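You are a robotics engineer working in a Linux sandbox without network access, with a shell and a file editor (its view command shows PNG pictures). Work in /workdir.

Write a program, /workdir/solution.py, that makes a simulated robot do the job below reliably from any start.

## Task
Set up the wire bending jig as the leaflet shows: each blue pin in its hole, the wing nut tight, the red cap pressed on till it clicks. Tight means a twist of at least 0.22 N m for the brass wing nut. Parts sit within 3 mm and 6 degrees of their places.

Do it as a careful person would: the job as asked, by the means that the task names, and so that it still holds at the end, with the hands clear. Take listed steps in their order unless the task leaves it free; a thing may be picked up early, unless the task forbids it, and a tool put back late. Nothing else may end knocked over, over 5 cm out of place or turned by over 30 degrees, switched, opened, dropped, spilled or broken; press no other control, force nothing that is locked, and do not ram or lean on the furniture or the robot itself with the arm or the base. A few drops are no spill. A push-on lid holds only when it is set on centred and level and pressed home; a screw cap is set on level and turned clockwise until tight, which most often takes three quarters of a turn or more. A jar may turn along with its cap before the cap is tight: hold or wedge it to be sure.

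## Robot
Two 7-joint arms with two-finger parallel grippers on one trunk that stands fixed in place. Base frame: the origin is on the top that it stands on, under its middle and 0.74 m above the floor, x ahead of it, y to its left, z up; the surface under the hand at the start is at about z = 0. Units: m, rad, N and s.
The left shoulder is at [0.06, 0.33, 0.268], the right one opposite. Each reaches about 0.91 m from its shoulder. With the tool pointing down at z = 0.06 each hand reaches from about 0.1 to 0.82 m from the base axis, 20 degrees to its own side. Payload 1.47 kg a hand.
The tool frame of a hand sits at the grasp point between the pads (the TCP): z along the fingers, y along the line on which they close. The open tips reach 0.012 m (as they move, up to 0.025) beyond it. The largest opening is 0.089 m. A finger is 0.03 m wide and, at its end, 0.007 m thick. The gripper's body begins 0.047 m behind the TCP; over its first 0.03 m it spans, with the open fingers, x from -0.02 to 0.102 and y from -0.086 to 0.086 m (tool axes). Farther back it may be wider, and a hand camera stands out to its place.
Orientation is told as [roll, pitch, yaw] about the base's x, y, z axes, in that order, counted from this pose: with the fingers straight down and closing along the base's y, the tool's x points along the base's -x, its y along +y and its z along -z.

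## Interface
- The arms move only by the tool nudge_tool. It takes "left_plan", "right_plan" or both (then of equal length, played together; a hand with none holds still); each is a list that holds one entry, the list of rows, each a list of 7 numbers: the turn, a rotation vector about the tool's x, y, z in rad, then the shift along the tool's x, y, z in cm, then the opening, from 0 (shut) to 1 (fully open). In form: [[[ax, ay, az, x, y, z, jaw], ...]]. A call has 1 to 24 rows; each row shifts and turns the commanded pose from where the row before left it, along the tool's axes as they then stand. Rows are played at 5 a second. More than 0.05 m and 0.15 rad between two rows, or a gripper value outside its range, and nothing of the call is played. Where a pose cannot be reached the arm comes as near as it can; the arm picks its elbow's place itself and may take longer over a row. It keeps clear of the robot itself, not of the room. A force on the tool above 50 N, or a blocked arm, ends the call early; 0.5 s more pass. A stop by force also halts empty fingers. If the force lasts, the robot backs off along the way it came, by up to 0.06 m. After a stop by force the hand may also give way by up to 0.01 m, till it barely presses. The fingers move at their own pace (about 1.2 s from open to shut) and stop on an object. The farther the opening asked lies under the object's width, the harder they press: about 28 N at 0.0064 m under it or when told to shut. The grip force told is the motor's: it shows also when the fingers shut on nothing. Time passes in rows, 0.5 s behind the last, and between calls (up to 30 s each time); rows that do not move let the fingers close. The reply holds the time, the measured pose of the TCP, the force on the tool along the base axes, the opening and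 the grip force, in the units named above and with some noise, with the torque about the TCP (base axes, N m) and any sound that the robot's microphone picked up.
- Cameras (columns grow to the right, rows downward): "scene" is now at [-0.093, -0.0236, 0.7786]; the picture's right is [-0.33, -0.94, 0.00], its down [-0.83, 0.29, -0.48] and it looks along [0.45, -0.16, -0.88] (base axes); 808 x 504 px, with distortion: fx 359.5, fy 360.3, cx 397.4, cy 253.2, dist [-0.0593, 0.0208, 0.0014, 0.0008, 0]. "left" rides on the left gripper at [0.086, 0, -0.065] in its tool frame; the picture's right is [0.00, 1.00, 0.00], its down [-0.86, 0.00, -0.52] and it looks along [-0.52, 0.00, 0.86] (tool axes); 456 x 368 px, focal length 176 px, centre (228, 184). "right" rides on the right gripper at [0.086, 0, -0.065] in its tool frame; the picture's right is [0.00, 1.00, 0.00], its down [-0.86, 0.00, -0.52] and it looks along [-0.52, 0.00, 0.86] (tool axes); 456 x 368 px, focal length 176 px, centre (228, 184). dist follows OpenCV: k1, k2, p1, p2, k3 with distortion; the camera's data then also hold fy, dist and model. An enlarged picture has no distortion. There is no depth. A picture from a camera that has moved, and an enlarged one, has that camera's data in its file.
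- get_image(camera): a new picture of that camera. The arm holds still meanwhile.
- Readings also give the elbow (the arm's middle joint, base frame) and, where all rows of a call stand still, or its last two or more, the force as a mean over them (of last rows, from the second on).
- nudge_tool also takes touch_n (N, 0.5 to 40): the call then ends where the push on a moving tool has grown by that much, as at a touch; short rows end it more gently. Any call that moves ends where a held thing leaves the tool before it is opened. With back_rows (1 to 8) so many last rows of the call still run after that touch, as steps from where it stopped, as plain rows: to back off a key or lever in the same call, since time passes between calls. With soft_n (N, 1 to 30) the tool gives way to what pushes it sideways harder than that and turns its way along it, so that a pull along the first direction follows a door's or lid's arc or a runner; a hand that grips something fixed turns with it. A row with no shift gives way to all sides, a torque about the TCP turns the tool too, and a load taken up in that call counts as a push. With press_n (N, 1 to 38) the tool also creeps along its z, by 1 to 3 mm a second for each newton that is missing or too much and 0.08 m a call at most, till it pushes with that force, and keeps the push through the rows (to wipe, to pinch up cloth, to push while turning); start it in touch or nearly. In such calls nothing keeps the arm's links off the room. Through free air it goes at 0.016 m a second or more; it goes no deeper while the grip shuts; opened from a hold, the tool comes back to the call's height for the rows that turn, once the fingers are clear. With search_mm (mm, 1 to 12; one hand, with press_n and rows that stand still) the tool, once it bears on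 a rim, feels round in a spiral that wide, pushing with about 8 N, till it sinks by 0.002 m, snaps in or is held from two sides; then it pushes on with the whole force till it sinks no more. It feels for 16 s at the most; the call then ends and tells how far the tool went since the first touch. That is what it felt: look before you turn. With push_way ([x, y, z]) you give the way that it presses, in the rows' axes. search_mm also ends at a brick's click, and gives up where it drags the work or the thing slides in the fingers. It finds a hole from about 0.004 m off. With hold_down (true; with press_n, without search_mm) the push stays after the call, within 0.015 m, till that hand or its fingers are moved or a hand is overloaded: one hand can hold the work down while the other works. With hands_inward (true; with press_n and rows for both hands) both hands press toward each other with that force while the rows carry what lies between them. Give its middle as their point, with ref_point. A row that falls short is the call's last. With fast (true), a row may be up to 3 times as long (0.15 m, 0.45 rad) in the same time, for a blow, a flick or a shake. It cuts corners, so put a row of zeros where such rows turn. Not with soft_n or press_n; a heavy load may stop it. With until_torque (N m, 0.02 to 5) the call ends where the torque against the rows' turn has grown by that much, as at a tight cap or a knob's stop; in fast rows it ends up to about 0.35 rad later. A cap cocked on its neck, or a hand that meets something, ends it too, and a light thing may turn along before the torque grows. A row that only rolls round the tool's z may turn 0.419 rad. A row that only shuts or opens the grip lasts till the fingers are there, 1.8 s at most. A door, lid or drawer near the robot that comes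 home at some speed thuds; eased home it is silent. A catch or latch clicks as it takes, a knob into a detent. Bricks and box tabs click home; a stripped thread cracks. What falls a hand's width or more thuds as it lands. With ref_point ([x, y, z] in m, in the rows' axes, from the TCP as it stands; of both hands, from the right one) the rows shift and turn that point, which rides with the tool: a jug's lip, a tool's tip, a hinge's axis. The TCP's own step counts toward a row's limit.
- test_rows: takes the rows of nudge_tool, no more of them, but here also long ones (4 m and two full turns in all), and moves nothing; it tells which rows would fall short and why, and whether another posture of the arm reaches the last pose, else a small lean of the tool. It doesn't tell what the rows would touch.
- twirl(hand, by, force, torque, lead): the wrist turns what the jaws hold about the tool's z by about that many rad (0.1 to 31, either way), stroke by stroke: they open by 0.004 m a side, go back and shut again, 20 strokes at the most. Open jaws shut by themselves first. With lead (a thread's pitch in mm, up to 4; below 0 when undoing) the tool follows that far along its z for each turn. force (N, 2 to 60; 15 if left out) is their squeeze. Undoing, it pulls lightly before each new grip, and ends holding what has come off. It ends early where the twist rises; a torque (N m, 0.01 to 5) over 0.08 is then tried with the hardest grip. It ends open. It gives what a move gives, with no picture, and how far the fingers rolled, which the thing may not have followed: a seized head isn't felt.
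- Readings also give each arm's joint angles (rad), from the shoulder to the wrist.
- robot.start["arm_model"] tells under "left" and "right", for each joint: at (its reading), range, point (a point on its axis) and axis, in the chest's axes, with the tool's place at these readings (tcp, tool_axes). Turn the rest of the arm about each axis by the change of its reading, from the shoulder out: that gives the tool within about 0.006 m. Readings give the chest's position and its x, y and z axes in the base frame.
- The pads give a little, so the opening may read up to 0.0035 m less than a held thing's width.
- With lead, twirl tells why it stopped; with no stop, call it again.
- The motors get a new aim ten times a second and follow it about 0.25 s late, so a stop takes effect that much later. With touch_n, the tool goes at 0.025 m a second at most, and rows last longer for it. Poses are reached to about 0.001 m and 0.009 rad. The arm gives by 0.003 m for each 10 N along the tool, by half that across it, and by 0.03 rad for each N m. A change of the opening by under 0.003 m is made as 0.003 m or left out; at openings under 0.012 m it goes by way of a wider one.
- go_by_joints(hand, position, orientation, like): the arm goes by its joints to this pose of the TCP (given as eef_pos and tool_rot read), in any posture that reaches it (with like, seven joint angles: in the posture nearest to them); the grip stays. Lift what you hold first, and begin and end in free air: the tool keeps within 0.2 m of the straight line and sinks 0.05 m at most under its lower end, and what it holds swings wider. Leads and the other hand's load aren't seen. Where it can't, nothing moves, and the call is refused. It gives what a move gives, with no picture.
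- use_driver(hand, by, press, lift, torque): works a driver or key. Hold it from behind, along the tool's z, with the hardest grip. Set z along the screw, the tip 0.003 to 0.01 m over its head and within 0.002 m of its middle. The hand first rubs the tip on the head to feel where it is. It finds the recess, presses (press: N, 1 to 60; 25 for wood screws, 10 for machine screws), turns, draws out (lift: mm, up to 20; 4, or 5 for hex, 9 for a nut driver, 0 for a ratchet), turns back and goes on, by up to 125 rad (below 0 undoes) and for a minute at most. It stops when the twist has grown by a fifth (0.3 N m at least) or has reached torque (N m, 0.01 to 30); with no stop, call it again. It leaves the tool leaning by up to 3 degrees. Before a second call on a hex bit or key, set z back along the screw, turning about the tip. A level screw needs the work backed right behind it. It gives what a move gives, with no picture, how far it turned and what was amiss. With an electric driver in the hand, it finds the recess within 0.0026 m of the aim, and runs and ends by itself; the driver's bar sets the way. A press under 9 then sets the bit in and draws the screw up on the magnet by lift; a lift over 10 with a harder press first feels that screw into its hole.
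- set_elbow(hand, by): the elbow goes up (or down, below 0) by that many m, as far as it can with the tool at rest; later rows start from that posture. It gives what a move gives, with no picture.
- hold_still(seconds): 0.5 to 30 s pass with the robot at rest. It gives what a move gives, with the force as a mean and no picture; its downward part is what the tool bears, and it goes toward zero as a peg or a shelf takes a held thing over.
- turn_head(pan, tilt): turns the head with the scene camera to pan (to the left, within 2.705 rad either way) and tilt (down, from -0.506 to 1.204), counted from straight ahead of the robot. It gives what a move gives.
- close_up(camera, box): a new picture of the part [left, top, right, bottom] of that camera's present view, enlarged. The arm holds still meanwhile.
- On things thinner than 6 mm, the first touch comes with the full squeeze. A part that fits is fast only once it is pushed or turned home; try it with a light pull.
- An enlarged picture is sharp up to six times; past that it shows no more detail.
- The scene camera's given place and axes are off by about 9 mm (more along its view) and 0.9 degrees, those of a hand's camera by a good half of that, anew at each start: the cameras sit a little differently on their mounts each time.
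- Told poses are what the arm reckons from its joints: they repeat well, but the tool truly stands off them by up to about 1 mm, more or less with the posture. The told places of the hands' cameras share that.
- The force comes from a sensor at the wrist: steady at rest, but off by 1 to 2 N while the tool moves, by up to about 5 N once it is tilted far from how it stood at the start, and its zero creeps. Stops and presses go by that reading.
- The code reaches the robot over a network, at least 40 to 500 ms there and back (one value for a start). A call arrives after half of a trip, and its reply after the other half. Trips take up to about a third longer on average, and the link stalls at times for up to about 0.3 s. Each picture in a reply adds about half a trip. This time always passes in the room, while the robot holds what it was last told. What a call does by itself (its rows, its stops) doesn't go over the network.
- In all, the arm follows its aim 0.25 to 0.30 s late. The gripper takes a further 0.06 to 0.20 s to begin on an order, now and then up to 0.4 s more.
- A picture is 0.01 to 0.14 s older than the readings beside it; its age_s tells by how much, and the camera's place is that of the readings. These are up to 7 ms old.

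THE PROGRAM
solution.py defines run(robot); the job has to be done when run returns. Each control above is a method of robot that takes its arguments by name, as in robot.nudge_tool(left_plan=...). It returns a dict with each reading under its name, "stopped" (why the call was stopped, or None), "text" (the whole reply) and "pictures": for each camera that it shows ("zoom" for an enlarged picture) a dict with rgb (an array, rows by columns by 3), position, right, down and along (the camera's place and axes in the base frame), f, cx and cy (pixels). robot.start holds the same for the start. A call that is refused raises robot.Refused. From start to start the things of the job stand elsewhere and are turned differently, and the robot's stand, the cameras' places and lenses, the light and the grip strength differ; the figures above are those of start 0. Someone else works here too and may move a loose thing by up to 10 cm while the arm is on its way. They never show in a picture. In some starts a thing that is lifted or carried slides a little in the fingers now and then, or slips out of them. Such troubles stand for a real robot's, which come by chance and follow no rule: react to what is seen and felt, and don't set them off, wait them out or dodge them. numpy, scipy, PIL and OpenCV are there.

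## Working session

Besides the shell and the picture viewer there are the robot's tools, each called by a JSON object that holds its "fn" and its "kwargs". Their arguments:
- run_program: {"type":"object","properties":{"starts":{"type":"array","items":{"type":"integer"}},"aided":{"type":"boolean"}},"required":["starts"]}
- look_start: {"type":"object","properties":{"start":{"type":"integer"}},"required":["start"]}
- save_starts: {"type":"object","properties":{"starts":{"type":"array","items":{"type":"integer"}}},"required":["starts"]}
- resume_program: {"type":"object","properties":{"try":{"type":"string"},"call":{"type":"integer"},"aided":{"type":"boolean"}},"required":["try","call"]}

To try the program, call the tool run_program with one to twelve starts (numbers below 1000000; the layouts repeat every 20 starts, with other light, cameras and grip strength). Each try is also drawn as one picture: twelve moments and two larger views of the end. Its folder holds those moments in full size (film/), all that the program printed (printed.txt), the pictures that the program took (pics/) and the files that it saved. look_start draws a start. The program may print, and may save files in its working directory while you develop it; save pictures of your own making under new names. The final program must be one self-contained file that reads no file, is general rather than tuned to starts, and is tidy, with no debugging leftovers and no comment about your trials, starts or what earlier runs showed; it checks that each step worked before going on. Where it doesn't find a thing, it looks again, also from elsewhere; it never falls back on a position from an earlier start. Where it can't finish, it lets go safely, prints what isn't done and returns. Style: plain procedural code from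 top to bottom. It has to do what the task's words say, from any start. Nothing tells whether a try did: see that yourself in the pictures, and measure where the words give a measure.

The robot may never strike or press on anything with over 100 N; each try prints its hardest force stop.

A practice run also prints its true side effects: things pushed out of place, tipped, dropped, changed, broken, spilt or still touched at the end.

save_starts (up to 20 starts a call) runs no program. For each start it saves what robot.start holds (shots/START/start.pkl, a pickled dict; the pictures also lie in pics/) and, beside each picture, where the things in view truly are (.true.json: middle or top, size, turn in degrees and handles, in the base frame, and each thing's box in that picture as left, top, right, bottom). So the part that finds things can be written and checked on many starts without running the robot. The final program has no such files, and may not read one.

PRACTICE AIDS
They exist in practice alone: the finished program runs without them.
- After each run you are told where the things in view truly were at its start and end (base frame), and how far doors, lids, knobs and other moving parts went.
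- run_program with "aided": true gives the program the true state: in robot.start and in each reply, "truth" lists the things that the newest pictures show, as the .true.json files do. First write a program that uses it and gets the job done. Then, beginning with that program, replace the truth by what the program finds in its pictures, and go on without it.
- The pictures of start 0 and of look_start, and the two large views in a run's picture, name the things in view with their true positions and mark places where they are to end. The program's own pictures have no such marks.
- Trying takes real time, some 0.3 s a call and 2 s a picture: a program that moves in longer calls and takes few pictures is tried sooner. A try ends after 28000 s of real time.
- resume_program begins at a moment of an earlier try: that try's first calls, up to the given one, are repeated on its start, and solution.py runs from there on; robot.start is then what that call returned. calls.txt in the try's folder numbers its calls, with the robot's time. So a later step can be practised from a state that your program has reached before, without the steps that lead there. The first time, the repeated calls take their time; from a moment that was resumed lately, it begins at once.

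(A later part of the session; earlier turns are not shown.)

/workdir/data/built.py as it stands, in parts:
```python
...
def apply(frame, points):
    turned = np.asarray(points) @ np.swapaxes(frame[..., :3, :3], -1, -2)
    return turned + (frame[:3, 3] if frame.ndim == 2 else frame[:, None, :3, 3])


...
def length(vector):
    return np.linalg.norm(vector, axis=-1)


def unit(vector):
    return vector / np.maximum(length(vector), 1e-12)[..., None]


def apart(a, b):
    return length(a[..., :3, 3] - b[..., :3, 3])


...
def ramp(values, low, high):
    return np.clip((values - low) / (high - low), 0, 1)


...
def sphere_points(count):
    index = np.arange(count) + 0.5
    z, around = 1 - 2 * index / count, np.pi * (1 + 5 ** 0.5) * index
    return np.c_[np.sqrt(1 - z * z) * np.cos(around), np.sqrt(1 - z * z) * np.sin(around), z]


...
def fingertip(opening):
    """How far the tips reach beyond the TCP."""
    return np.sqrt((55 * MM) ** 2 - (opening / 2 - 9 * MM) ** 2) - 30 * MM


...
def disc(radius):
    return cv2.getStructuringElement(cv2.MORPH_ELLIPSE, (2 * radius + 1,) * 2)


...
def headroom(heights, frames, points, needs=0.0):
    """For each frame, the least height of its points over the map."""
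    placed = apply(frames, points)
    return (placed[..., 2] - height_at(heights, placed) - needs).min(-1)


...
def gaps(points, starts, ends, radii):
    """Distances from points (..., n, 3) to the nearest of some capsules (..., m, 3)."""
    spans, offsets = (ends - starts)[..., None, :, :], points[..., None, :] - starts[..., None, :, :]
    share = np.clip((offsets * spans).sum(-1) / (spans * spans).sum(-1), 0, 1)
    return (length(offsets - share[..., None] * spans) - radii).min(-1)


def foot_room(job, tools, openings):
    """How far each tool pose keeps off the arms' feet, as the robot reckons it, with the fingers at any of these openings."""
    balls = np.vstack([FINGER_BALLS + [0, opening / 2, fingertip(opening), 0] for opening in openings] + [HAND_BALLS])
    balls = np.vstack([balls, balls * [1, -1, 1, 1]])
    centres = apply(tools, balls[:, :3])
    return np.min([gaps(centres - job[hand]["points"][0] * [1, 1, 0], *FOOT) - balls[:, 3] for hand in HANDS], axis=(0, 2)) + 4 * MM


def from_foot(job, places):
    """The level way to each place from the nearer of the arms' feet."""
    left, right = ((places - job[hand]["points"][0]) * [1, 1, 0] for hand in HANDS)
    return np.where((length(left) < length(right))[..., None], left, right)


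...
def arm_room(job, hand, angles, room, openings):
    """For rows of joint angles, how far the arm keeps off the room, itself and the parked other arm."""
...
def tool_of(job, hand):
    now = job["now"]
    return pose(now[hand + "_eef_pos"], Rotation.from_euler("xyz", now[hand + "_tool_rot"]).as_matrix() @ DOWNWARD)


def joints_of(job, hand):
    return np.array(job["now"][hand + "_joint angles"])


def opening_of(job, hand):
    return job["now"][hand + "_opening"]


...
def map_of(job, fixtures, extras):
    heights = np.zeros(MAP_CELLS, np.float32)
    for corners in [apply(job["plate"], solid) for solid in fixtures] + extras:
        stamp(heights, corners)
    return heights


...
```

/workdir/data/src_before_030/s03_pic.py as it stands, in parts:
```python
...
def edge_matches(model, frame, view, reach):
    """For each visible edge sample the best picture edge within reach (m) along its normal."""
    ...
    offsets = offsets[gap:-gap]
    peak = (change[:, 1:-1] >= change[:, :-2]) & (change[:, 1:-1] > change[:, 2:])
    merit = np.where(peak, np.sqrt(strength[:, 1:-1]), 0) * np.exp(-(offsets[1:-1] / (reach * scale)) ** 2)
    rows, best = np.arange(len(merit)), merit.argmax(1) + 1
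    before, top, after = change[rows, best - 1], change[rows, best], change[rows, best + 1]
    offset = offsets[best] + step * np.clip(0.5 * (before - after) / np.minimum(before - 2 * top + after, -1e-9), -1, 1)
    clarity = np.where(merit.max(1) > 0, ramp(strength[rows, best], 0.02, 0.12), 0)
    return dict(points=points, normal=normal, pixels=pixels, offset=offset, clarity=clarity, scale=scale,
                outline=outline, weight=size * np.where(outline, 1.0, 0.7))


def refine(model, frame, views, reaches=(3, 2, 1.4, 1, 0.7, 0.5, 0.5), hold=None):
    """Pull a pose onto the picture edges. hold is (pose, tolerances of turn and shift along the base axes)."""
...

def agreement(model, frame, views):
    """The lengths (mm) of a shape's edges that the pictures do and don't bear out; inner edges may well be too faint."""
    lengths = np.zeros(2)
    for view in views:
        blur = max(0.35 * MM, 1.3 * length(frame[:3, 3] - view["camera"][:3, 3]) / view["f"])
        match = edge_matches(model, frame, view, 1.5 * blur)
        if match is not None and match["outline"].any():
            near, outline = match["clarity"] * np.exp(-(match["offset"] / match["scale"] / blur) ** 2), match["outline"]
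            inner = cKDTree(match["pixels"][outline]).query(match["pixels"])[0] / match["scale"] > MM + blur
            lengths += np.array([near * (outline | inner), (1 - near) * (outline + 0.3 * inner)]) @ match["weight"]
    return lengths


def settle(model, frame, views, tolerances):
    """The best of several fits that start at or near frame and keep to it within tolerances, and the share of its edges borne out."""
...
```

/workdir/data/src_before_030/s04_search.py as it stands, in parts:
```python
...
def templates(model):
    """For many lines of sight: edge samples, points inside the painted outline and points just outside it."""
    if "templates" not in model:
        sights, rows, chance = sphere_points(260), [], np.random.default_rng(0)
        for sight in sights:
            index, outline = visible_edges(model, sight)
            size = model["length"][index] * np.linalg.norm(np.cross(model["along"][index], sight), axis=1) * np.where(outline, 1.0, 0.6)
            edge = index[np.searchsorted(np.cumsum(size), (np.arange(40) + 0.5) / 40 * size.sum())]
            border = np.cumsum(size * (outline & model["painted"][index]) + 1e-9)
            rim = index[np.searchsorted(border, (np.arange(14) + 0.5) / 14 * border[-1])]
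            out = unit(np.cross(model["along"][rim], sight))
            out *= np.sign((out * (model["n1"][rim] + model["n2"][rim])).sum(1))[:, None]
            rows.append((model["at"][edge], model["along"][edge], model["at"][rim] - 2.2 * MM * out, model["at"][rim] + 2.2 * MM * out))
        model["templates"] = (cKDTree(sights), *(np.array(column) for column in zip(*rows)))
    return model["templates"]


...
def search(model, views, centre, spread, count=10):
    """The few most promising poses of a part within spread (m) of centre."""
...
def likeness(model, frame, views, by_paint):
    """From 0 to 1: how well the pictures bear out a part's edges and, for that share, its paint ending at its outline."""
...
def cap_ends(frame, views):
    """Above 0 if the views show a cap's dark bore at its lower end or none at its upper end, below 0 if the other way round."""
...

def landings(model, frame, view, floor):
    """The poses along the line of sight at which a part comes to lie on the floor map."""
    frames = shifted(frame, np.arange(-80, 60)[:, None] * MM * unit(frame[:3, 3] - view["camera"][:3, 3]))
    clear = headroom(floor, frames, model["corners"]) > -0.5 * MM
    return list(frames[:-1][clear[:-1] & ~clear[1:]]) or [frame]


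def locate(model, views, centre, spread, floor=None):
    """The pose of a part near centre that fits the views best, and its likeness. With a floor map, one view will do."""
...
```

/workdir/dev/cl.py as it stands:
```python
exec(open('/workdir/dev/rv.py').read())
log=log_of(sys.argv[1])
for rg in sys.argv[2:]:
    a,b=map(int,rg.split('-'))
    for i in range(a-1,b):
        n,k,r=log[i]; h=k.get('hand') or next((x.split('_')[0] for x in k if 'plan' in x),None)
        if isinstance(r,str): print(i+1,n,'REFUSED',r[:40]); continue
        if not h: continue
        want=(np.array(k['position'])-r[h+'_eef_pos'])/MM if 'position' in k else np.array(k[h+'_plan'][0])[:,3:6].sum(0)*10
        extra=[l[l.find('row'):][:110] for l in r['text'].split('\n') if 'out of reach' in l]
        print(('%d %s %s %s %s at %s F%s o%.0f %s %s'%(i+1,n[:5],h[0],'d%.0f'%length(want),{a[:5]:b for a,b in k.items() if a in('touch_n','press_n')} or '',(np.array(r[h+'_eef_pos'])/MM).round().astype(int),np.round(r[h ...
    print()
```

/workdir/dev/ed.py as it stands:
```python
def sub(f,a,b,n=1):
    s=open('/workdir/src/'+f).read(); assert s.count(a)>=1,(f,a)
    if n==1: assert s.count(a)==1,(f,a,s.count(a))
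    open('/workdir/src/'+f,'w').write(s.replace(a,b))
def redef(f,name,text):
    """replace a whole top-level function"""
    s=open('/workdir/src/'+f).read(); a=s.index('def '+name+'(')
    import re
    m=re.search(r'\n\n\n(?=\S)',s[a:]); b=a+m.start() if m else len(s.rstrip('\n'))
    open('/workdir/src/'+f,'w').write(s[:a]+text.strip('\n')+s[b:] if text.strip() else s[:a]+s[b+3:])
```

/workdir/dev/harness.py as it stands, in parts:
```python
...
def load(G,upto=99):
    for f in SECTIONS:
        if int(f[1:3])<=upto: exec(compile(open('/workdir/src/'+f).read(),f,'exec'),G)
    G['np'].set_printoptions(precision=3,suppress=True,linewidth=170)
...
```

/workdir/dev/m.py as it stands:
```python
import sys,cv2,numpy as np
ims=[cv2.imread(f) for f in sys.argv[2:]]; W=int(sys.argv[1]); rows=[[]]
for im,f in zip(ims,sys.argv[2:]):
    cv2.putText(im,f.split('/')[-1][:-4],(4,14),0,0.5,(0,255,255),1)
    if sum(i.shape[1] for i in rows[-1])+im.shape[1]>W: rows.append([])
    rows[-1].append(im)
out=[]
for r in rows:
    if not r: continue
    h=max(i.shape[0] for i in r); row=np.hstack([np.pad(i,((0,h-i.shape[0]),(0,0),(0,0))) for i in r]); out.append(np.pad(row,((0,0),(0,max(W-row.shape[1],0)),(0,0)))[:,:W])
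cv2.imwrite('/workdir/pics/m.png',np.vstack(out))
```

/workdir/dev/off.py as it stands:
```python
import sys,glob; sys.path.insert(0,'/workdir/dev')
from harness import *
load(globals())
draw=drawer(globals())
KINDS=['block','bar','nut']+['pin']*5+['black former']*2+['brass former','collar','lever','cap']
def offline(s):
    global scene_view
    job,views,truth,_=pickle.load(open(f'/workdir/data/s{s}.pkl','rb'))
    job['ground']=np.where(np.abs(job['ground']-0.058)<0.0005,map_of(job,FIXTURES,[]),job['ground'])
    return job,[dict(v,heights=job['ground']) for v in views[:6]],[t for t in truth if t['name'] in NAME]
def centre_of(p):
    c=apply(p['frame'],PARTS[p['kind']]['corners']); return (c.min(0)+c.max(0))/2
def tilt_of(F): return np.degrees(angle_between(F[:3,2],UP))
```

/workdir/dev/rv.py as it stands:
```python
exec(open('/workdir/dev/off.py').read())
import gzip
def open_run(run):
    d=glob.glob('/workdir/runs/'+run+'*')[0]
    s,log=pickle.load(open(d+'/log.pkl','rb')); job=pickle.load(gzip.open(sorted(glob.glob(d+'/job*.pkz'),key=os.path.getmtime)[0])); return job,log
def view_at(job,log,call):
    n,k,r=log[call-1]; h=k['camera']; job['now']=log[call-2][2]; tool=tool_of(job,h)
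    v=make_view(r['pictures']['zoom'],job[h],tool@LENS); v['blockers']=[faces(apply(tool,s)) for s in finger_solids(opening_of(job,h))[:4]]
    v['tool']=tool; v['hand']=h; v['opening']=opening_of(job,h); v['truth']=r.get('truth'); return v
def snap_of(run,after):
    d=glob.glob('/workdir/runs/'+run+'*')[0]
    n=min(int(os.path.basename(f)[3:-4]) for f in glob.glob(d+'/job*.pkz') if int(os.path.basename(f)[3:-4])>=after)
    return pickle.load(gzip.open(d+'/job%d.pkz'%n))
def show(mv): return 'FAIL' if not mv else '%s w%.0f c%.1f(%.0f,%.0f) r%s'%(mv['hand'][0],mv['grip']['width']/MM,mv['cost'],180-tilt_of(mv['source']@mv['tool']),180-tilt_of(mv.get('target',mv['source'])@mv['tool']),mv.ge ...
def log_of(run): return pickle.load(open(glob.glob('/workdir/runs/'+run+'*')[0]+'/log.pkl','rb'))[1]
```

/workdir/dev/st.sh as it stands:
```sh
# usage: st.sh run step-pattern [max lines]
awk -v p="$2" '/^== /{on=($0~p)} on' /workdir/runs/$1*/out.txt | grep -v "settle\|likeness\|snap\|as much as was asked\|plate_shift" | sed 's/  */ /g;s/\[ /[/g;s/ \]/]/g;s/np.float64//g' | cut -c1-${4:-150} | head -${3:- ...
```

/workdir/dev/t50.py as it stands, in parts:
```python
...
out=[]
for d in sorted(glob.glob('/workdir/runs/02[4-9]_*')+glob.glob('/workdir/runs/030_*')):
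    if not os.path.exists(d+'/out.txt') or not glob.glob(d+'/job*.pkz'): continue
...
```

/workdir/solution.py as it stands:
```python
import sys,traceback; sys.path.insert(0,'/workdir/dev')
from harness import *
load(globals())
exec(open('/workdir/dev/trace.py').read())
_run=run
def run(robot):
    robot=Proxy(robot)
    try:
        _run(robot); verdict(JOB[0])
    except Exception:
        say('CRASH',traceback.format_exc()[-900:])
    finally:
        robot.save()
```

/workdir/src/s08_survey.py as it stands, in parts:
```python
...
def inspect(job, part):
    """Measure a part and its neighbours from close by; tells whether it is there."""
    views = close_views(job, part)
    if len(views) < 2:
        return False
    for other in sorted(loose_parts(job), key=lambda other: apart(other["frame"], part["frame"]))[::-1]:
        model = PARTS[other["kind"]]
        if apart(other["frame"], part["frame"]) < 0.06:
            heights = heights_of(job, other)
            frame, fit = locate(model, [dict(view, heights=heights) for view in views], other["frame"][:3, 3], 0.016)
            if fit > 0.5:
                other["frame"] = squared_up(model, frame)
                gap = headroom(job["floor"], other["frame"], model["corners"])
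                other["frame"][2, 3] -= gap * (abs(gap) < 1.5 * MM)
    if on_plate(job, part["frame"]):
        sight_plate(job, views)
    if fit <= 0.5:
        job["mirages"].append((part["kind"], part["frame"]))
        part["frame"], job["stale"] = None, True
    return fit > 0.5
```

```bash
cd /workdir; cat > /tmp/e.py <<'EOF'
exec(open('/workdir/dev/ed.py').read())
sub('s03_pic.py','''outline=outline, weight=size * np.where(outline, 1.0, 0.7))''','''outline=outline, bare=~model["painted"][index], weight=size * np.where(outline, 1.0, 0.7))''')
redef('s03_pic.py','agreement','''def borne_out(model, frame, views):
    """Each view's edge matches, with how well (0 to 1) each bears out the pose and how sharp (m) the view is there."""
    for view in views:
        blur = max(0.35 * MM, 1.3 * length(frame[:3, 3] - view["camera"][:3, 3]) / view["f"])
        match = edge_matches(model, frame, view, 1.5 * blur)
        if match is not None and match["outline"].any():
            yield match, match["clarity"] * np.exp(-(match["offset"] / match["scale"] / blur) ** 2), blur


def agreement(model, frame, views):
    """The lengths (mm) of a shape's edges that the pictures do and don't bear out; inner edges may well be too faint."""
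    lengths = np.zeros(2)
    for match, near, blur in borne_out(model, frame, views):
        outline = match["outline"]
        inner = cKDTree(match["pixels"][outline]).query(match["pixels"])[0] / match["scale"] > MM + blur
        lengths += np.array([near * (outline | inner), (1 - near) * (outline + 0.3 * inner)]) @ match["weight"]
    return lengths
''')
sub('s04_search.py','''def landings(''','''def way_round(model, frame, views):
    """What tells a part's pose from its twins, weighed like lengths of edges: a cap's bore, or steel pegs, which show only faintly."""
    if model is PARTS["cap"]:
        return 50 * cap_ends(frame, views)
    return sum((1.5 * near - 0.5) * match["bare"] @ match["weight"] for match, near, _ in borne_out(model, frame, views)) if "twins" in model else 0


def landings(''')
redef('s04_search.py','locate','''def locate(model, views, centre, spread, floor):
    """The pose of a part near centre that fits the views best, and its likeness. With one view, it is taken to lie on the floor map."""
    def polish(frame, reaches):
        if not alone:
            return refine(model, frame, views, reaches)
        for reach in reaches:
            frame = min(landings(model, frame, views[0], floor), key=lambda other: apart(other, frame))
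            frame = refine(model, frame, views, [reach], hold=(frame, [9, 9, 9, 9, 9, MM]))
        return frame

    def merit(frame):
        found, missed = agreement(model, frame, views)
        if alone:
            return found * (1.08 if abs(frame[2, 2]) > 0.995 else 1) - missed
        return found - missed + way_round(model, frame, views) - 100 * ramp(-headroom(solid, frame, model["corners"]), 3 * MM, 12 * MM)

    alone, solid, frames = len(views) == 1, np.minimum(floor, BOARD_TOP), search(model, views, centre, spread)
    if alone:
        frames = [landing for frame in frames for landing in landings(model, frame, views[0], floor)]
    frames = sorted((polish(frame, (4, 3, 2, 1.4, 1)) for frame in frames), key=merit)
    best = max((polish(frame, (2, 1.4, 1, 0.7, 0.5)) for frame in frames[-3:]), key=merit)
    if not alone:
        best = max([best] + [polish(best @ twin, (3, 2, 1.4, 1, 0.7, 0.5)) for twin in model.get("twins", ())], key=merit)
        best = settle(model, best, views, [1.0] * 3 + [0.02] * 3)[0]
    return best, likeness(model, best, views, 0.6 if alone else 0.35)
''')
sub('s08_survey.py','''other["frame"][:3, 3], 0.016)''','''other["frame"][:3, 3], 0.016, job["floor"])''')
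sub('s04_search.py','''sights, rows, chance = sphere_points(260), [], np.random.default_rng(0)''','''sights, rows = sphere_points(260), []''')
EOF
python /tmp/e.py; cat > dev/t51.py <<'EOF'
exec(open('/workdir/dev/rv.py').read())
D=pickle.load(open('/workdir/data/pegs.pkl','rb'))
half=int(sys.argv[1])
for i,d in enumerate(D):
    if i%2!=half: continue
    model=PARTS[d['kind']]; views=d['views']
    job=dict(plate=d['plate']); floor=cv2.erode(map_of(job,FIXTURES[:2],[]),disc(2)); ground=map_of(job,FIXTURES,[])
    views=[dict(v,heights=ground) for v in views]
    f,fit=locate(model,views,d['at'],0.016,floor)
    ts=[t for v in views for t in v['truth'] if NAME.get(t['name'])==d['kind']]
    mid=apply(f,(model['corners'].min(0)+model['corners'].max(0))/2); e=length(mid-ts[0]['centre'])/MM
    m=[agreement(model,f@t,views)@[1,-1]+way_round(model,f@t,views) for t in [np.eye(4)]+list(model['twins'])]
    if e>2 or m[0]-max(m[1:])<20: print(d['run'],d['n'],d['kind'],'err %.1f'%e,'fit %.2f'%fit,np.round(m))
EOF
(python dev/t51.py 0 & python dev/t51.py 1; wait) 2>&1 | tail -20
```

```text
026_start53 93 bar err 0.4 fit 0.89 [311. 238. 202. 294.]
026_start56 94 bar err 0.8 fit 0.81 [245. 145. 161. 230.]
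030_start63 93 block err 0.8 fit 0.69 [ 188. -116.  -25.  176.]
```

```bash
cd /workdir; sh dev/st.sh 030_start74 near 70 170
```

```text
== near black former t=973
#538 inspect black former at [0.151 0.378 0.015] tilt 34 truth [1. 0.4 0.2] t34 y-75.0 10s
#538 plan_move left w32 cost 6.1 lean 60,60 rest 2 5s
#547 pick False open 41.6 grip 0 hold 20s
#556 inspect black former at [0.151 0.378 0.015] tilt 34 truth [0.8 0.2 0.2] t34 y-75.0 14s
#556 plan_move left w32 cost 8.5 lean 45,45 rest 2 
 stop #563 nudge_tool in row 1 (left hand): the held thing left the tool
#565 pick False open 41.9 grip 0 hold 17s
#572 survey ['black former'] 74s
#583 inspect ('black former', np.False_) 11s
#590 survey ['black former'] 13s
#600 inspect ('black former', np.False_) 167s
#607 survey ['black former'] 74s
#621 inspect ('black former', np.False_) 11s
#631 survey ['black former'] 14s
#649 inspect ('black former', np.False_) 44s
#656 survey ['black former'] 17s
#674 inspect ('black former', np.False_) 12s
#682 survey ['black former'] 14s
#700 inspect ('black former', np.False_) 43s
#707 survey [] 12s
#714 inspect black former at [0.137 0.37 0.008] tilt 0 truth [0.6 -0.1 -0.] t0 y-110.0 14s
#714 plan_move left w28 cost 14.6 lean 60,60 rest 2 6s
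#721 pick False open 38.4 grip 0 hold 15s
#728 inspect black former at [0.138 0.37 0.008] tilt 0 truth [0.4 -0.2 -0.] t0 y-110.0 13s
#728 plan_move left w32 cost 16.2 lean 60,60 rest 2 6s
#735 pick False open 41.6 grip 0 hold 14s
#742 inspect black former at [0.138 0.37 0.008] tilt 0 truth [0.5 0. -0.] t0 y-110.0 9s
#742 plan_move left w28 cost 18.7 lean 60,60 rest 2 6s
#750 pick False open 38.1 grip 0 hold 13s
#757 inspect black former at [0.138 0.37 0.008] tilt 0 truth [0.5 0.2 -0.] t0 y-110.0 9s
#757 plan_move left w28 cost 19.9 lean 60,60 rest 2 7s
#764 pick False open 38.1 grip 0 hold 10s
#771 inspect black former at [0.138 0.37 0.008] tilt 0 truth [0.4 0. -0.] t0 y-110.0 8s
#771 plan_move left w28 cost 22.6 lean 60,60 rest 2 7s
#779 pick False open 37.6 grip 0 hold 14s
#786 inspect black former at [0.138 0.37 0.008] tilt 0 truth [0.5 -0. -0.] t0 y-110.0 9s
#786 plan_move left w32 cost 24.3 lean 60,60 rest 2 7s
#793 pick False open 41.6 grip 0 hold 10s
#800 inspect black former at [0.137 0.37 0.008] tilt 0 truth [0.5 -0.3 -0.] t0 y-110.0 8s
#800 plan_move left w28 cost 26.5 lean 60,60 rest 2 7s
#808 pick False open 38.4 grip 0 hold 14s
#815 inspect black former at [0.138 0.37 0.008] tilt 0 truth [0.5 -0.2 -0.] t0 y-110.0 9s
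#815 plan_move left w28 cost 27.0 lean 60,60 rest 2 7s
#822 pick False open 38.4 grip 0 hold 10s
#829 inspect black former at [0.138 0.37 0.008] tilt 0 truth [0.3 0. -0.] t0 y-110.0 9s
#829 plan_move left w32 cost 31.6 lean 60,60 rest 2 7s
#836 pick False open 41.6 grip 0 hold 11s
#843 inspect black former at [0.138 0.37 0.008] tilt 0 truth [0.5 0. -0.] t0 y-110.0 9s
#843 plan_move left w28 cost 30.6 lean 60,60 rest 2 8s
#851 pick False open 38.4 grip 0 hold 15s
#858 inspect black former at [0.138 0.37 0.008] tilt 0 truth [0.5 -0.1 -0.] t0 y-110.0 9s
#858 plan_move left w28 cost 34.5 lean 60,60 rest 2 7s
#866 pick False open 37.6 grip 0 hold 14s
#873 inspect black former at [0.137 0.37 0.008] tilt 0 truth [0.5 -0.1 -0.] t0 y-110.0 9s
#873 plan_move left w28 cost 35.8 lean 60,60 rest 2 7s
#880 pick False open 38.1 grip 0 hold 9s
#880 STEP near black former False 1054s
```

```bash
cd /workdir; python dev/cl.py 030_start74 539-547; python dev/cl.py 030_start74 559-565;  python dev/cl.py 030_start74 717-721; python dev/cl.py 030_start74 731-735; python dev/cl.py 030_start74 746-750
```

```text
539 nudge l d14 at [196 429 124] F[ 0 0 -2] o89 
540 go_by l d0 at [180 388 125] F[ 0 0 -2] o89 
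541 nudge l d33 at [179 389 93] F[ 0 0 -2] o89 
544 nudge l d0 at [179 389 93] F[ 0 0 -2] o42 
545 nudge l d11 at [176 387 82] F[ 0 0 -2] o42 
546 nudge l d48 {'touch': 6} at [164 382 46] F[ 0 0 -2] o42 ["row 9 (row 9: the arm would meet the robot's body; short by 0.004 m and 0.0 rad)"]
547 nudge l d53 at [179 390 96] F[ 0 0 -2] o42 

560 nudge l d0 at [174 394 99] F[ 0 0 -1] o42 
561 nudge l d11 at [171 392 89] F[ 0 0 -2] o42 
562 nudge l d48 {'touch': 6} at [157 385 43] F[ 0 0 -1] o42 
563 nudge l d0 at [157 384 43] F[ 0 0 -1] o0 stopped in row 1 (left hand): the held thing left the tool; the comman 
564 nudge l d0 at [157 384 43] F[ 0 0 -1] o42 
565 nudge l d50 at [157 385 94] F[ 0 0 -1] o42 

718 nudge l d0 at [169 393 92] F[ 0 -1 -2] o38 
719 nudge l d10 at [166 390 83] F[ 0 -1 -2] o38 
720 nudge l d48 {'touch': 6} at [155 385 46] F[ 0 0 -2] o38 ["row 9 (row 9: the arm would meet the robot's body; short by 0.004 m and 0.0 rad)"]
721 nudge l d53 at [171 393 96] F[ 0 0 -2] o38 

732 nudge l d0 at [176 382 86] F[ 0 0 -2] o42 
733 nudge l d10 at [173 380 76] F[ 0 0 -2] o42 
734 nudge l d48 {'touch': 6} at [166 377 54] F[ 0 0 -2] o42 ["row 6 (row 6: the arm would meet the robot's body; short by 0.004 m and 0.0 rad)"]
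735 nudge l d53 at [181 383 104] F[ 0 0 -2] o42 

747 nudge l d0 at [170 392 92] F[ 0 0 -2] o38 
748 nudge l d10 at [166 391 83] F[ 0 0 -2] o38 
749 nudge l d48 {'touch': 6} at [156 384 47] F[ 0 0 -2] o38 ["row 9 (row 9: the arm would meet the robot's body; short by 0.005 m and 0.0 rad)"]
750 nudge l d53 at [171 393 97] F[ 0 0 -2] o38 
```

```bash
cd /workdir; sh dev/st.sh 030_start81 wing 14 170; cat dev/cl.py
```

```text
== wing nut t=255
#164 inspect nut at [0.152 -0.366 0.01] tilt 90 truth [-0.3 0.6 0.] t90 y-177.0 9s
#164 plan_move right w16 cost 9.3 lean 60,60 rest 2 
#171 pick False open 25.6 grip 0 hold 13s
#178 inspect nut at [0.151 -0.366 0.01] tilt 90 truth [0.1 0.1 0.] t90 y-177.0 11s
#178 plan_move right w12 cost 13.3 lean 60,60 rest 2 
#186 pick False open 22.3 grip 0 hold 14s
#193 inspect nut at [0.152 -0.366 0.01] tilt 90 truth [-0.3 0.1 0.2] t90 y-177.0 12s
#193 plan_move right w16 cost 17.4 lean 60,60 rest 2 
#201 pick False open 25.6 grip 0 hold 15s
#208 inspect nut at [0.151 -0.366 0.01] tilt 90 truth [0.1 -0. 0.1] t90 y-177.0 13s
#208 plan_move right w20 cost 21.5 lean 60,60 rest 2 
#218 pick False open 30.1 grip 0 hold 18s
#226 survey [] 12s
exec(open('/workdir/dev/rv.py').read())
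log=log_of(sys.argv[1])
for rg in sys.argv[2:]:
    a,b=map(int,rg.split('-'))
    for i in range(a-1,b):
        n,k,r=log[i]; h=k.get('hand') or next((x.split('_')[0] for x in k if 'plan' in x),None)
        if isinstance(r,str): print(i+1,n,'REFUSED',r[:40]); continue
        if not h: continue
        want=(np.array(k['position'])-r[h+'_eef_pos'])/MM if 'position' in k else np.array(k[h+'_plan'][0])[:,3:6].sum(0)*10
        extra=[l[l.find('row'):][:110] for l in r['text'].split('\n') if 'out of reach' in l]
        print(('%d %s %s %s %s at %s F%s o%.0f %s %s'%(i+1,n[:5],h[0],'d%.0f'%length(want),{a[:5]:b for a,b in k.items() if a in('touch_n','press_n')} or '',(np.array(r[h+'_eef_pos'])/MM).round().astype(int),np.round(r[h+'_contact_force']).astype(int),r[h+'_opening']/MM,(r['stopped'] or '')[:70],extra or '')).replace('  ',' ').replace('  ',' '))
    print()
```

```bash
cd /workdir; python dev/cl.py 030_start81 167-171 182-186 197-201 213-218; cd runs/030_start74; ls d5[3-9]* d6* d71*
```

```text
168 nudge r d0 at [ 186 -372 94] F[1 0 1] o26 
169 nudge r d11 at [ 181 -371 85] F[1 0 1] o26 
170 nudge r d48 {'touch': 6} at [ 171 -367 52] F[1 0 2] o26 ["row 8 (row 8: the arm would meet the robot's body; short by 0.004 m and 0.0 rad)"]
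171 nudge r d53 at [ 188 -372 102] F[1 0 1] o26 

183 nudge r d0 at [ 186 -372 96] F[1 0 1] o22 
184 nudge r d11 at [ 182 -371 85] F[1 0 1] o22 
185 nudge r d48 {'touch': 6} at [ 172 -367 50] F[1 0 2] o22 ["row 9 (row 9: the arm would meet the robot's body; short by 0.005 m and 0.0 rad)"]
186 nudge r d53 at [ 188 -373 101] F[1 0 1] o22 

198 nudge r d0 at [ 185 -372 94] F[1 0 2] o26 
199 nudge r d11 at [ 182 -370 84] F[1 0 1] o26 
200 nudge r d48 {'touch': 6} at [ 171 -367 54] F[1 0 1] o26 ["row 8 (row 8: the arm would meet the robot's body; short by 0.005 m and 0.0 rad)"]
201 nudge r d53 at [ 188 -372 104] F[1 0 1] o26 

213 nudge r d0 at [ 196 -362 94] F[1 0 2] o30 
214 nudge r d11 at [ 192 -362 84] F[1 0 1] o30 
215 nudge r d48 {'touch': 6} at [ 177 -358 39] F[1 0 2] o30 
216 nudge r d0 at [ 177 -358 39] F[1 0 2] o0 
217 nudge r d0 at [ 177 -358 38] F[ 1 -1 2] o30 
218 nudge r d53 at [ 194 -362 89] F[1 0 1] o30 

d532_shows_at_brass_former.jpg
d538_locate_black_former.jpg
d543_pick_black_former.jpg
d556_locate_black_former.jpg
d559_pick_black_former.jpg
d583_locate_black_former.jpg
d600_locate_black_former.jpg
d621_locate_black_former.jpg
d649_locate_black_former.jpg
d674_locate_black_former.jpg
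d714_locate_black_former.jpg
d717_pick_black_former.jpg
```

```bash
cd /workdir; cat > dev/t53.py <<'EOF'
exec(open('/workdir/dev/rv.py').read())
for run in sorted(glob.glob('/workdir/runs/030_*')):
    run=os.path.basename(run); log=log_of(run); job=snap_of(run,0)
    for i,(n,k,r) in enumerate(log):
        if isinstance(r,dict) and "robot's body" in r['text']:
            h=k.get('hand') or next((x.split('_')[0] for x in k if 'plan' in x),None)
            job['now']=r; T=tool_of(job,h); o=opening_of(job,h)
            balls = np.vstack([FINGER_BALLS + [0, o / 2, fingertip(o), 0]] + [HAND_BALLS]); balls = np.vstack([balls, balls * [1, -1, 1, 1]])
            g=gaps(apply(T,balls[:,:3])-job[h]['points'][0]*[1,1,0],*FOOT)-balls[:,3]
            out=unit(from_foot(job,T[:3,3]))
            print(run[-2:],i+1,h[0],'o%.0f'%(o/MM),'room %.1f'%(foot_room(job,T[None],[o])[0]/MM),'ball',g.argmin(),(T[:3,3]/MM).round(),'out in tool',(out@T[:3,:3]).round(2),'up in tool',T[2,:3].round(2),'arm %.0f'%(arm_room(job,h,joints_of(job,h)[None],dict(wide=np.zeros(MAP_CELLS)-1),[o])[0]/MM),np.round(joints_of(job,h),1), r['text'][r['text'].find('short by'):][:16])
EOF
python dev/t53.py; ls dev; 
```

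```text
74 546 l o42 room 14.0 ball 9 [164. 382.  46.] out in tool [-0.48  0.29 -0.83] up in tool [ 0.87 -0.   -0.5 ] arm 14 [ 0.9  0.5 -1.1  2.6  0.3  1.4  2.7] short by 0.004 m
74 720 l o38 room 12.8 ball 1 [155. 385.  46.] out in tool [-0.49 -0.17 -0.85] up in tool [ 0.87  0.   -0.5 ] arm 13 [-1.7  0.4  1.   2.6 -0.2  1.4 -2.8] short by 0.004 m
74 734 l o42 room 11.7 ball 8 [166. 377.  54.] out in tool [-0.49  0.24 -0.84] up in tool [ 0.87  0.   -0.5 ] arm 11 [ 0.7  0.4 -0.9  2.6  0.1  1.4  2.9] short by 0.004 m
74 749 l o38 room 12.3 ball 1 [156. 384.  47.] out in tool [-0.49 -0.18 -0.85] up in tool [ 0.86  0.   -0.5 ] arm 12 [-1.7  0.4  1.   2.6 -0.2  1.4 -2.8] short by 0.005 m
74 763 l o38 room 12.3 ball 8 [166. 377.  52.] out in tool [-0.49  0.24 -0.84] up in tool [ 0.87  0.   -0.5 ] arm 13 [ 0.7  0.4 -0.9  2.6  0.2  1.4  2.9] short by 0.005 m
74 778 l o38 room 12.1 ball 1 [156. 384.  47.] out in tool [-0.49 -0.18 -0.85] up in tool [ 0.87  0.   -0.5 ] arm 12 [-1.7  0.4  1.   2.6 -0.2  1.4 -2.8] short by 0.005 m
74 792 l o42 room 11.7 ball 8 [166. 376.  53.] out in tool [-0.49  0.24 -0.84] up in tool [ 0.87 -0.   -0.5 ] arm 12 [ 0.7  0.4 -0.9  2.6  0.2  1.4  2.9] short by 0.004 m
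74 807 l o38 room 12.4 ball 1 [156. 384.  46.] out in tool [-0.49 -0.18 -0.85] up in tool [ 0.86  0.   -0.5 ] arm 12 [-1.7  0.4  1.   2.6 -0.2  1.4 -2.8] short by 0.004 m
74 821 l o38 room 12.0 ball 8 [166. 376.  51.] out in tool [-0.48  0.24 -0.84] up in tool [ 0.87  0.   -0.5 ] arm 13 [ 0.7  0.4 -0.9  2.6  0.2  1.4  2.9] short by 0.005 m
74 835 l o42 room 11.0 ball 8 [165. 376.  54.] out in tool [-0.49  0.24 -0.84] up in tool [ 0.87  0.   -0.5 ] arm 11 [ 0.8  0.4 -1.   2.6  0.2  1.4  2.9] short by 0.004 m
74 850 l o38 room 11.9 ball 1 [155. 384.  46.] out in tool [-0.49 -0.19 -0.85] up in tool [ 0.87  0.   -0.5 ] arm 12 [-1.7  0.4  1.   2.6 -0.2  1.4 -2.8] short by 0.004 m
74 865 l o38 room 11.8 ball 1 [156. 384.  47.] out in tool [-0.49 -0.18 -0.85] up in tool [ 0.87  0.   -0.5 ] arm 12 [-1.7  0.4  1.   2.6 -0.2  1.4 -2.8] short by 0.005 m
74 879 l o38 room 11.3 ball 8 [165. 376.  52.] out in tool [-0.49  0.24 -0.84] up in tool [ 0.86 -0.   -0.5 ] arm 11 [ 0.8  0.4 -0.9  2.6  0.2  1.4  2.9] short by 0.005 m
81 170 r o26 room 12.0 ball 0 [ 171. -367.   52.] out in tool [-0.47 -0.31 -0.82] up in tool [ 0.87  0.   -0.5 ] arm 13 [ 0.9  0.4 -1.   2.6  0.1  1.4  2.8] short by 0.004 m
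81 185 r o22 room 13.3 ball 0 [ 172. -367.   50.] out in tool [-0.48 -0.32 -0.82] up in tool [ 0.86  0.   -0.5 ] arm 13 [ 0.9  0.4 -1.   2.6  0.2  1.4  2.8] short by 0.005 m
81 200 r o26 room 11.3 ball 0 [ 171. -367.   54.] out in tool [-0.47 -0.32 -0.82] up in tool [ 0.87 -0.   -0.5 ] arm 12 [ 1.   0.4 -1.   2.6  0.2  1.4  2.8] short by 0.005 m
81 240 r o26 room 14.2 ball 1 [ 170. -362.   43.] out in tool [-0.5  -0.11 -0.86] up in tool [ 0.87 -0.   -0.5 ] arm 15 [ 0.8  0.4 -0.9  2.6  0.2  1.4  2.8] short by 0.004 m
81 257 r o26 room 14.6 ball 1 [ 170. -362.   40.] out in tool [-0.5  -0.11 -0.86] up in tool [ 0.87 -0.   -0.5 ] arm 14 [ 1.   0.6 -1.1  2.6  0.4  1.4  2.7] short by 0.005 m
81 276 r o26 room 14.4 ball 1 [ 170. -362.   40.] out in tool [-0.5  -0.11 -0.86] up in tool [ 0.87 -0.   -0.5 ] arm 14 [ 1.   0.6 -1.1  2.6  0.4  1.4  2.7] short by 0.005 m
81 295 r o26 room 14.6 ball 1 [ 170. -362.   40.] out in tool [-0.5  -0.1  -0.86] up in tool [ 0.87  0.   -0.5 ] arm 15 [ 1.   0.6 -1.1  2.6  0.4  1.4  2.7] short by 0.004 m
81 314 r o26 room 14.1 ball 1 [ 170. -362.   43.] out in tool [-0.49 -0.11 -0.86] up in tool [ 0.87 -0.   -0.5 ] arm 14 [ 1.   0.6 -1.1  2.6  0.4  1.4  2.7] short by 0.004 m
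81 333 r o26 room 13.8 ball 1 [ 170. -362.   42.] out in tool [-0.5  -0.11 -0.86] up in tool [ 0.87  0.   -0.5 ] arm 14 [ 1.   0.6 -1.1  2.6  0.4  1.4  2.7] short by 0.005 m
81 352 r o26 room 14.4 ball 1 [ 170. -362.   40.] out in tool [-0.5  -0.1  -0.86] up in tool [ 0.87  0.   -0.5 ] arm 15 [ 1.   0.6 -1.1  2.6  0.4  1.4  2.7] short by 0.004 m
81 371 r o26 room 14.0 ball 1 [ 170. -362.   41.] out in tool [-0.5  -0.1  -0.86] up in tool [ 0.87 -0.   -0.5 ] arm 15 [ 1.   0.6 -1.1  2.6  0.4  1.4  2.7] short by 0.005 m
81 390 r o26 room 14.3 ball 1 [ 170. -362.   42.] out in tool [-0.5  -0.1  -0.86] up in tool [ 0.87  0.   -0.5 ] arm 14 [ 1.   0.6 -1.1  2.6  0.4  1.4  2.7] short by 0.004 m
81 409 r o26 room 14.1 ball 1 [ 170. -362.   42.] out in tool [-0.5  -0.11 -0.86] up in tool [ 0.87 -0.   -0.5 ] arm 14 [ 1.   0.6 -1.1  2.6  0.4  1.4  2.7] short by 0.005 m
81 428 r o26 room 14.0 ball 1 [ 170. -362.   42.] out in tool [-0.5  -0.11 -0.86] up in tool [ 0.87  0.   -0.5 ] arm 14 [ 1.   0.6 -1.1  2.6  0.4  1.4  2.7] short by 0.005 m
81 447 r o26 room 14.4 ball 1 [ 173. -360.   43.] out in tool [-0.48 -0.26 -0.84] up in tool [ 0.87  0.   -0.5 ] arm 15 [ 1.1  0.5 -1.1  2.6  0.3  1.4  2.7] short by 0.005 m
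81 466 r o26 room 13.7 ball 1 [ 170. -362.   43.] out in tool [-0.5  -0.11 -0.86] up in tool [ 0.87  0.   -0.5 ] arm 14 [ 1.   0.6 -1.1  2.6  0.4  1.4  2.7] short by 0.004 m
81 485 r o26 room 13.9 ball 1 [ 170. -362.   42.] out in tool [-0.5  -0.11 -0.86] up in tool [ 0.87 -0.   -0.5 ] arm 14 [ 1.   0.6 -1.1  2.6  0.4  1.4  2.7] short by 0.004 m
81 504 r o26 room 13.9 ball 1 [ 170. -362.   42.] out in tool [-0.5  -0.11 -0.86] up in tool [ 0.86  0.   -0.5 ] arm 14 [ 1.   0.6 -1.1  2.6  0.4  1.4  2.7] short by 0.005 m
81 523 r o26 room 14.0 ball 1 [ 170. -362.   43.] out in tool [-0.5  -0.1  -0.86] up in tool [ 0.87 -0.   -0.5 ] arm 14 [ 1.   0.6 -1.1  2.6  0.4  1.4  2.7] short by 0.004 m
__pycache__
base.py
both.sh
build.py
cal.pkl
cl.py
dig.py
ed.py
fits.pkl
harness.py
hs.py
lib.py
m.py
mont.py
off.py
plot.py
recal.py
rv.py
sol_dev.py
sol_keep.py
sol_survey.py
st.sh
t1.py
t10.py
t11.py
t12.py
t13.py
t14.py
t15.py
t16.py
t17.py
t18.py
t19.py
t2.py
t20.py
t21.py
t22.py
t23.py
t24.py
t25.py
t26.py
t27.py
t28.py
t29.py
t3.py
t30.py
t31.py
t32.py
t33.py
t34.py
t35.py
t36.py
t37.py
t38.py
t39.py
t4.py
t40.py
t41.py
t5.py
t50.py
t51.py
t52.py
t53.py
t6.py
t7.py
t8.py
t9.py
t_cal.py
t_cal2.py
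t_dims.py
t_fit.py
t_fix.py
trace.py
v_geom.py
v_parts.py
v_pic.py
v_search.py
```

```bash
cd /workdir; cat dev/t38.py; ls runs/027* runs/028_start1 runs/029_start0 | head -40; grep -l test_rows dev/*.py runs/*/solution.py 2>/dev/null
```

```text
exec(open('/workdir/dev/rv.py').read())
T,W,HIT=pickle.load(open('/workdir/data/keep2.pkl','rb'))
NF=3
def resid(x,T=T,W=W):
    B=x[:12].reshape(-1,4); G=x[12:].reshape(-1,4)
    Gs=np.tile(G,(len(T),1,1)); Gs[:,:NF,1]+=W[:,None]/2; Gs[:,:NF,2]+=fingertip(W)[:,None]
    Gs=np.concatenate([Gs,Gs*[1,-1,1,1]],1); P=np.einsum('nij,nkj->nki',T[:,:3,:3],Gs[...,:3])+T[:,None,:3,3]
    out=[]
    for a,b in ((0,0),(1,2)):
        A,Bb=B[a]*[1,0,1,1],B[b]*[1,0,1,1]; s=np.clip((P-A[:3])@(Bb[:3]-A[:3])/max(length(Bb[:3]-A[:3])**2,1e-9),0,1)
        out.append(length(P-A[:3]-s[...,None]*(Bb[:3]-A[:3]))-(A[3]+s*(Bb[3]-A[3]))-Gs[...,3])
    return np.min(out,0).min(1)
B0=[(15,0,59,65),(10,0,110,58),(0,0,270,58)]
G0=[(0,3,-10,19),(0,3,-30,19),(0,15,-55,22),(-15,30,-85,26),(84,0,-65,13),(-45,15,-110,16),(0,0,-165,50),(0,0,-200,54)]
rng=np.random.default_rng(0); best=None
x0=np.r_[np.ravel(B0),np.ravel(G0)]*MM
use=HIT&(resid(x0)<0.02)
def res(x):
    r=resid(x)/MM; return np.r_[r[use],np.minimum(r[~HIT],0),(x-x0)/MM*0.08]
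for it in range(10):
    xs=(x0 if best is None else best.x)+(rng.normal(size=len(x0))*3*MM if it else 0)
    r=least_squares(res,xs,loss='soft_l1',f_scale=1.5,x_scale=MM,max_nfev=40)
    if best is None or r.cost<best.cost: best=r; print(it,round(r.cost),np.percentile(resid(r.x)[use]/MM,[1,5,25,50,75,95,99]).round(1))
print((best.x.reshape(-1,4)/MM).round(1)); r=resid(best.x)/MM
for w in np.unique(W): print(w,np.percentile(r[use&(W==w)],[1,5,25,50,75,95,99,100]).round(1))
print((HIT&~use).sum())
for run,cs in (('026_start54',(570,597,626)),('026_start55',(105,109))):
    job,log=open_run(run)
    for c in cs:
        job['now']=log[c-1][2]; Tn=tool_of(job,'left'); Tn=shifted(Tn,-Tn[:3,3]+from_foot(job,Tn[:3,3])+Tn[2,3]*UP)
        print(run,c,(resid(best.x,shifted(Tn,np.arange(-20,21,10)[:,None]*MM*UP),np.full(5,opening_of(job,'left')))/MM).round(1))
runs/027_start0:
calls.txt
film
film.png
keep.pkl
pics
printed.txt
solution.py

runs/027_start1:
calls.txt
film
film.png
keep.pkl
pics
printed.txt
solution.py

runs/028_start1:
calls.txt
film
film.png
keep.pkl
pics
printed.txt
solution.py

runs/029_start0:
calls.txt
film
film.png
keep.pkl
pics
printed.txt
solution.py
dev/sol_keep.py
runs/009_start3/solution.py
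runs/010_start1/solution.py
runs/011_start1/solution.py
runs/012_start1/solution.py
runs/025_start40/solution.py
runs/025_start41/solution.py
runs/025_start46/solution.py
runs/027_start0/solution.py
runs/027_start1/solution.py
runs/028_start0/solution.py
runs/028_start1/solution.py
runs/029_start0/solution.py
runs/029_start1/solution.py
```

```bash
cd /workdir/runs/030_start81; python /workdir/dev/m.py 1368 d164_locate_nut.jpg d167_pick_nut.jpg $(ls d2[3-5]*locate_nut*|head -1) $(ls d2[3-5]*pick_nut*|head -1) ../030_start74/d538_locate_black_former.jpg ../030_start74/d717_pick_black_former.jpg
```

```text
(no output)
```

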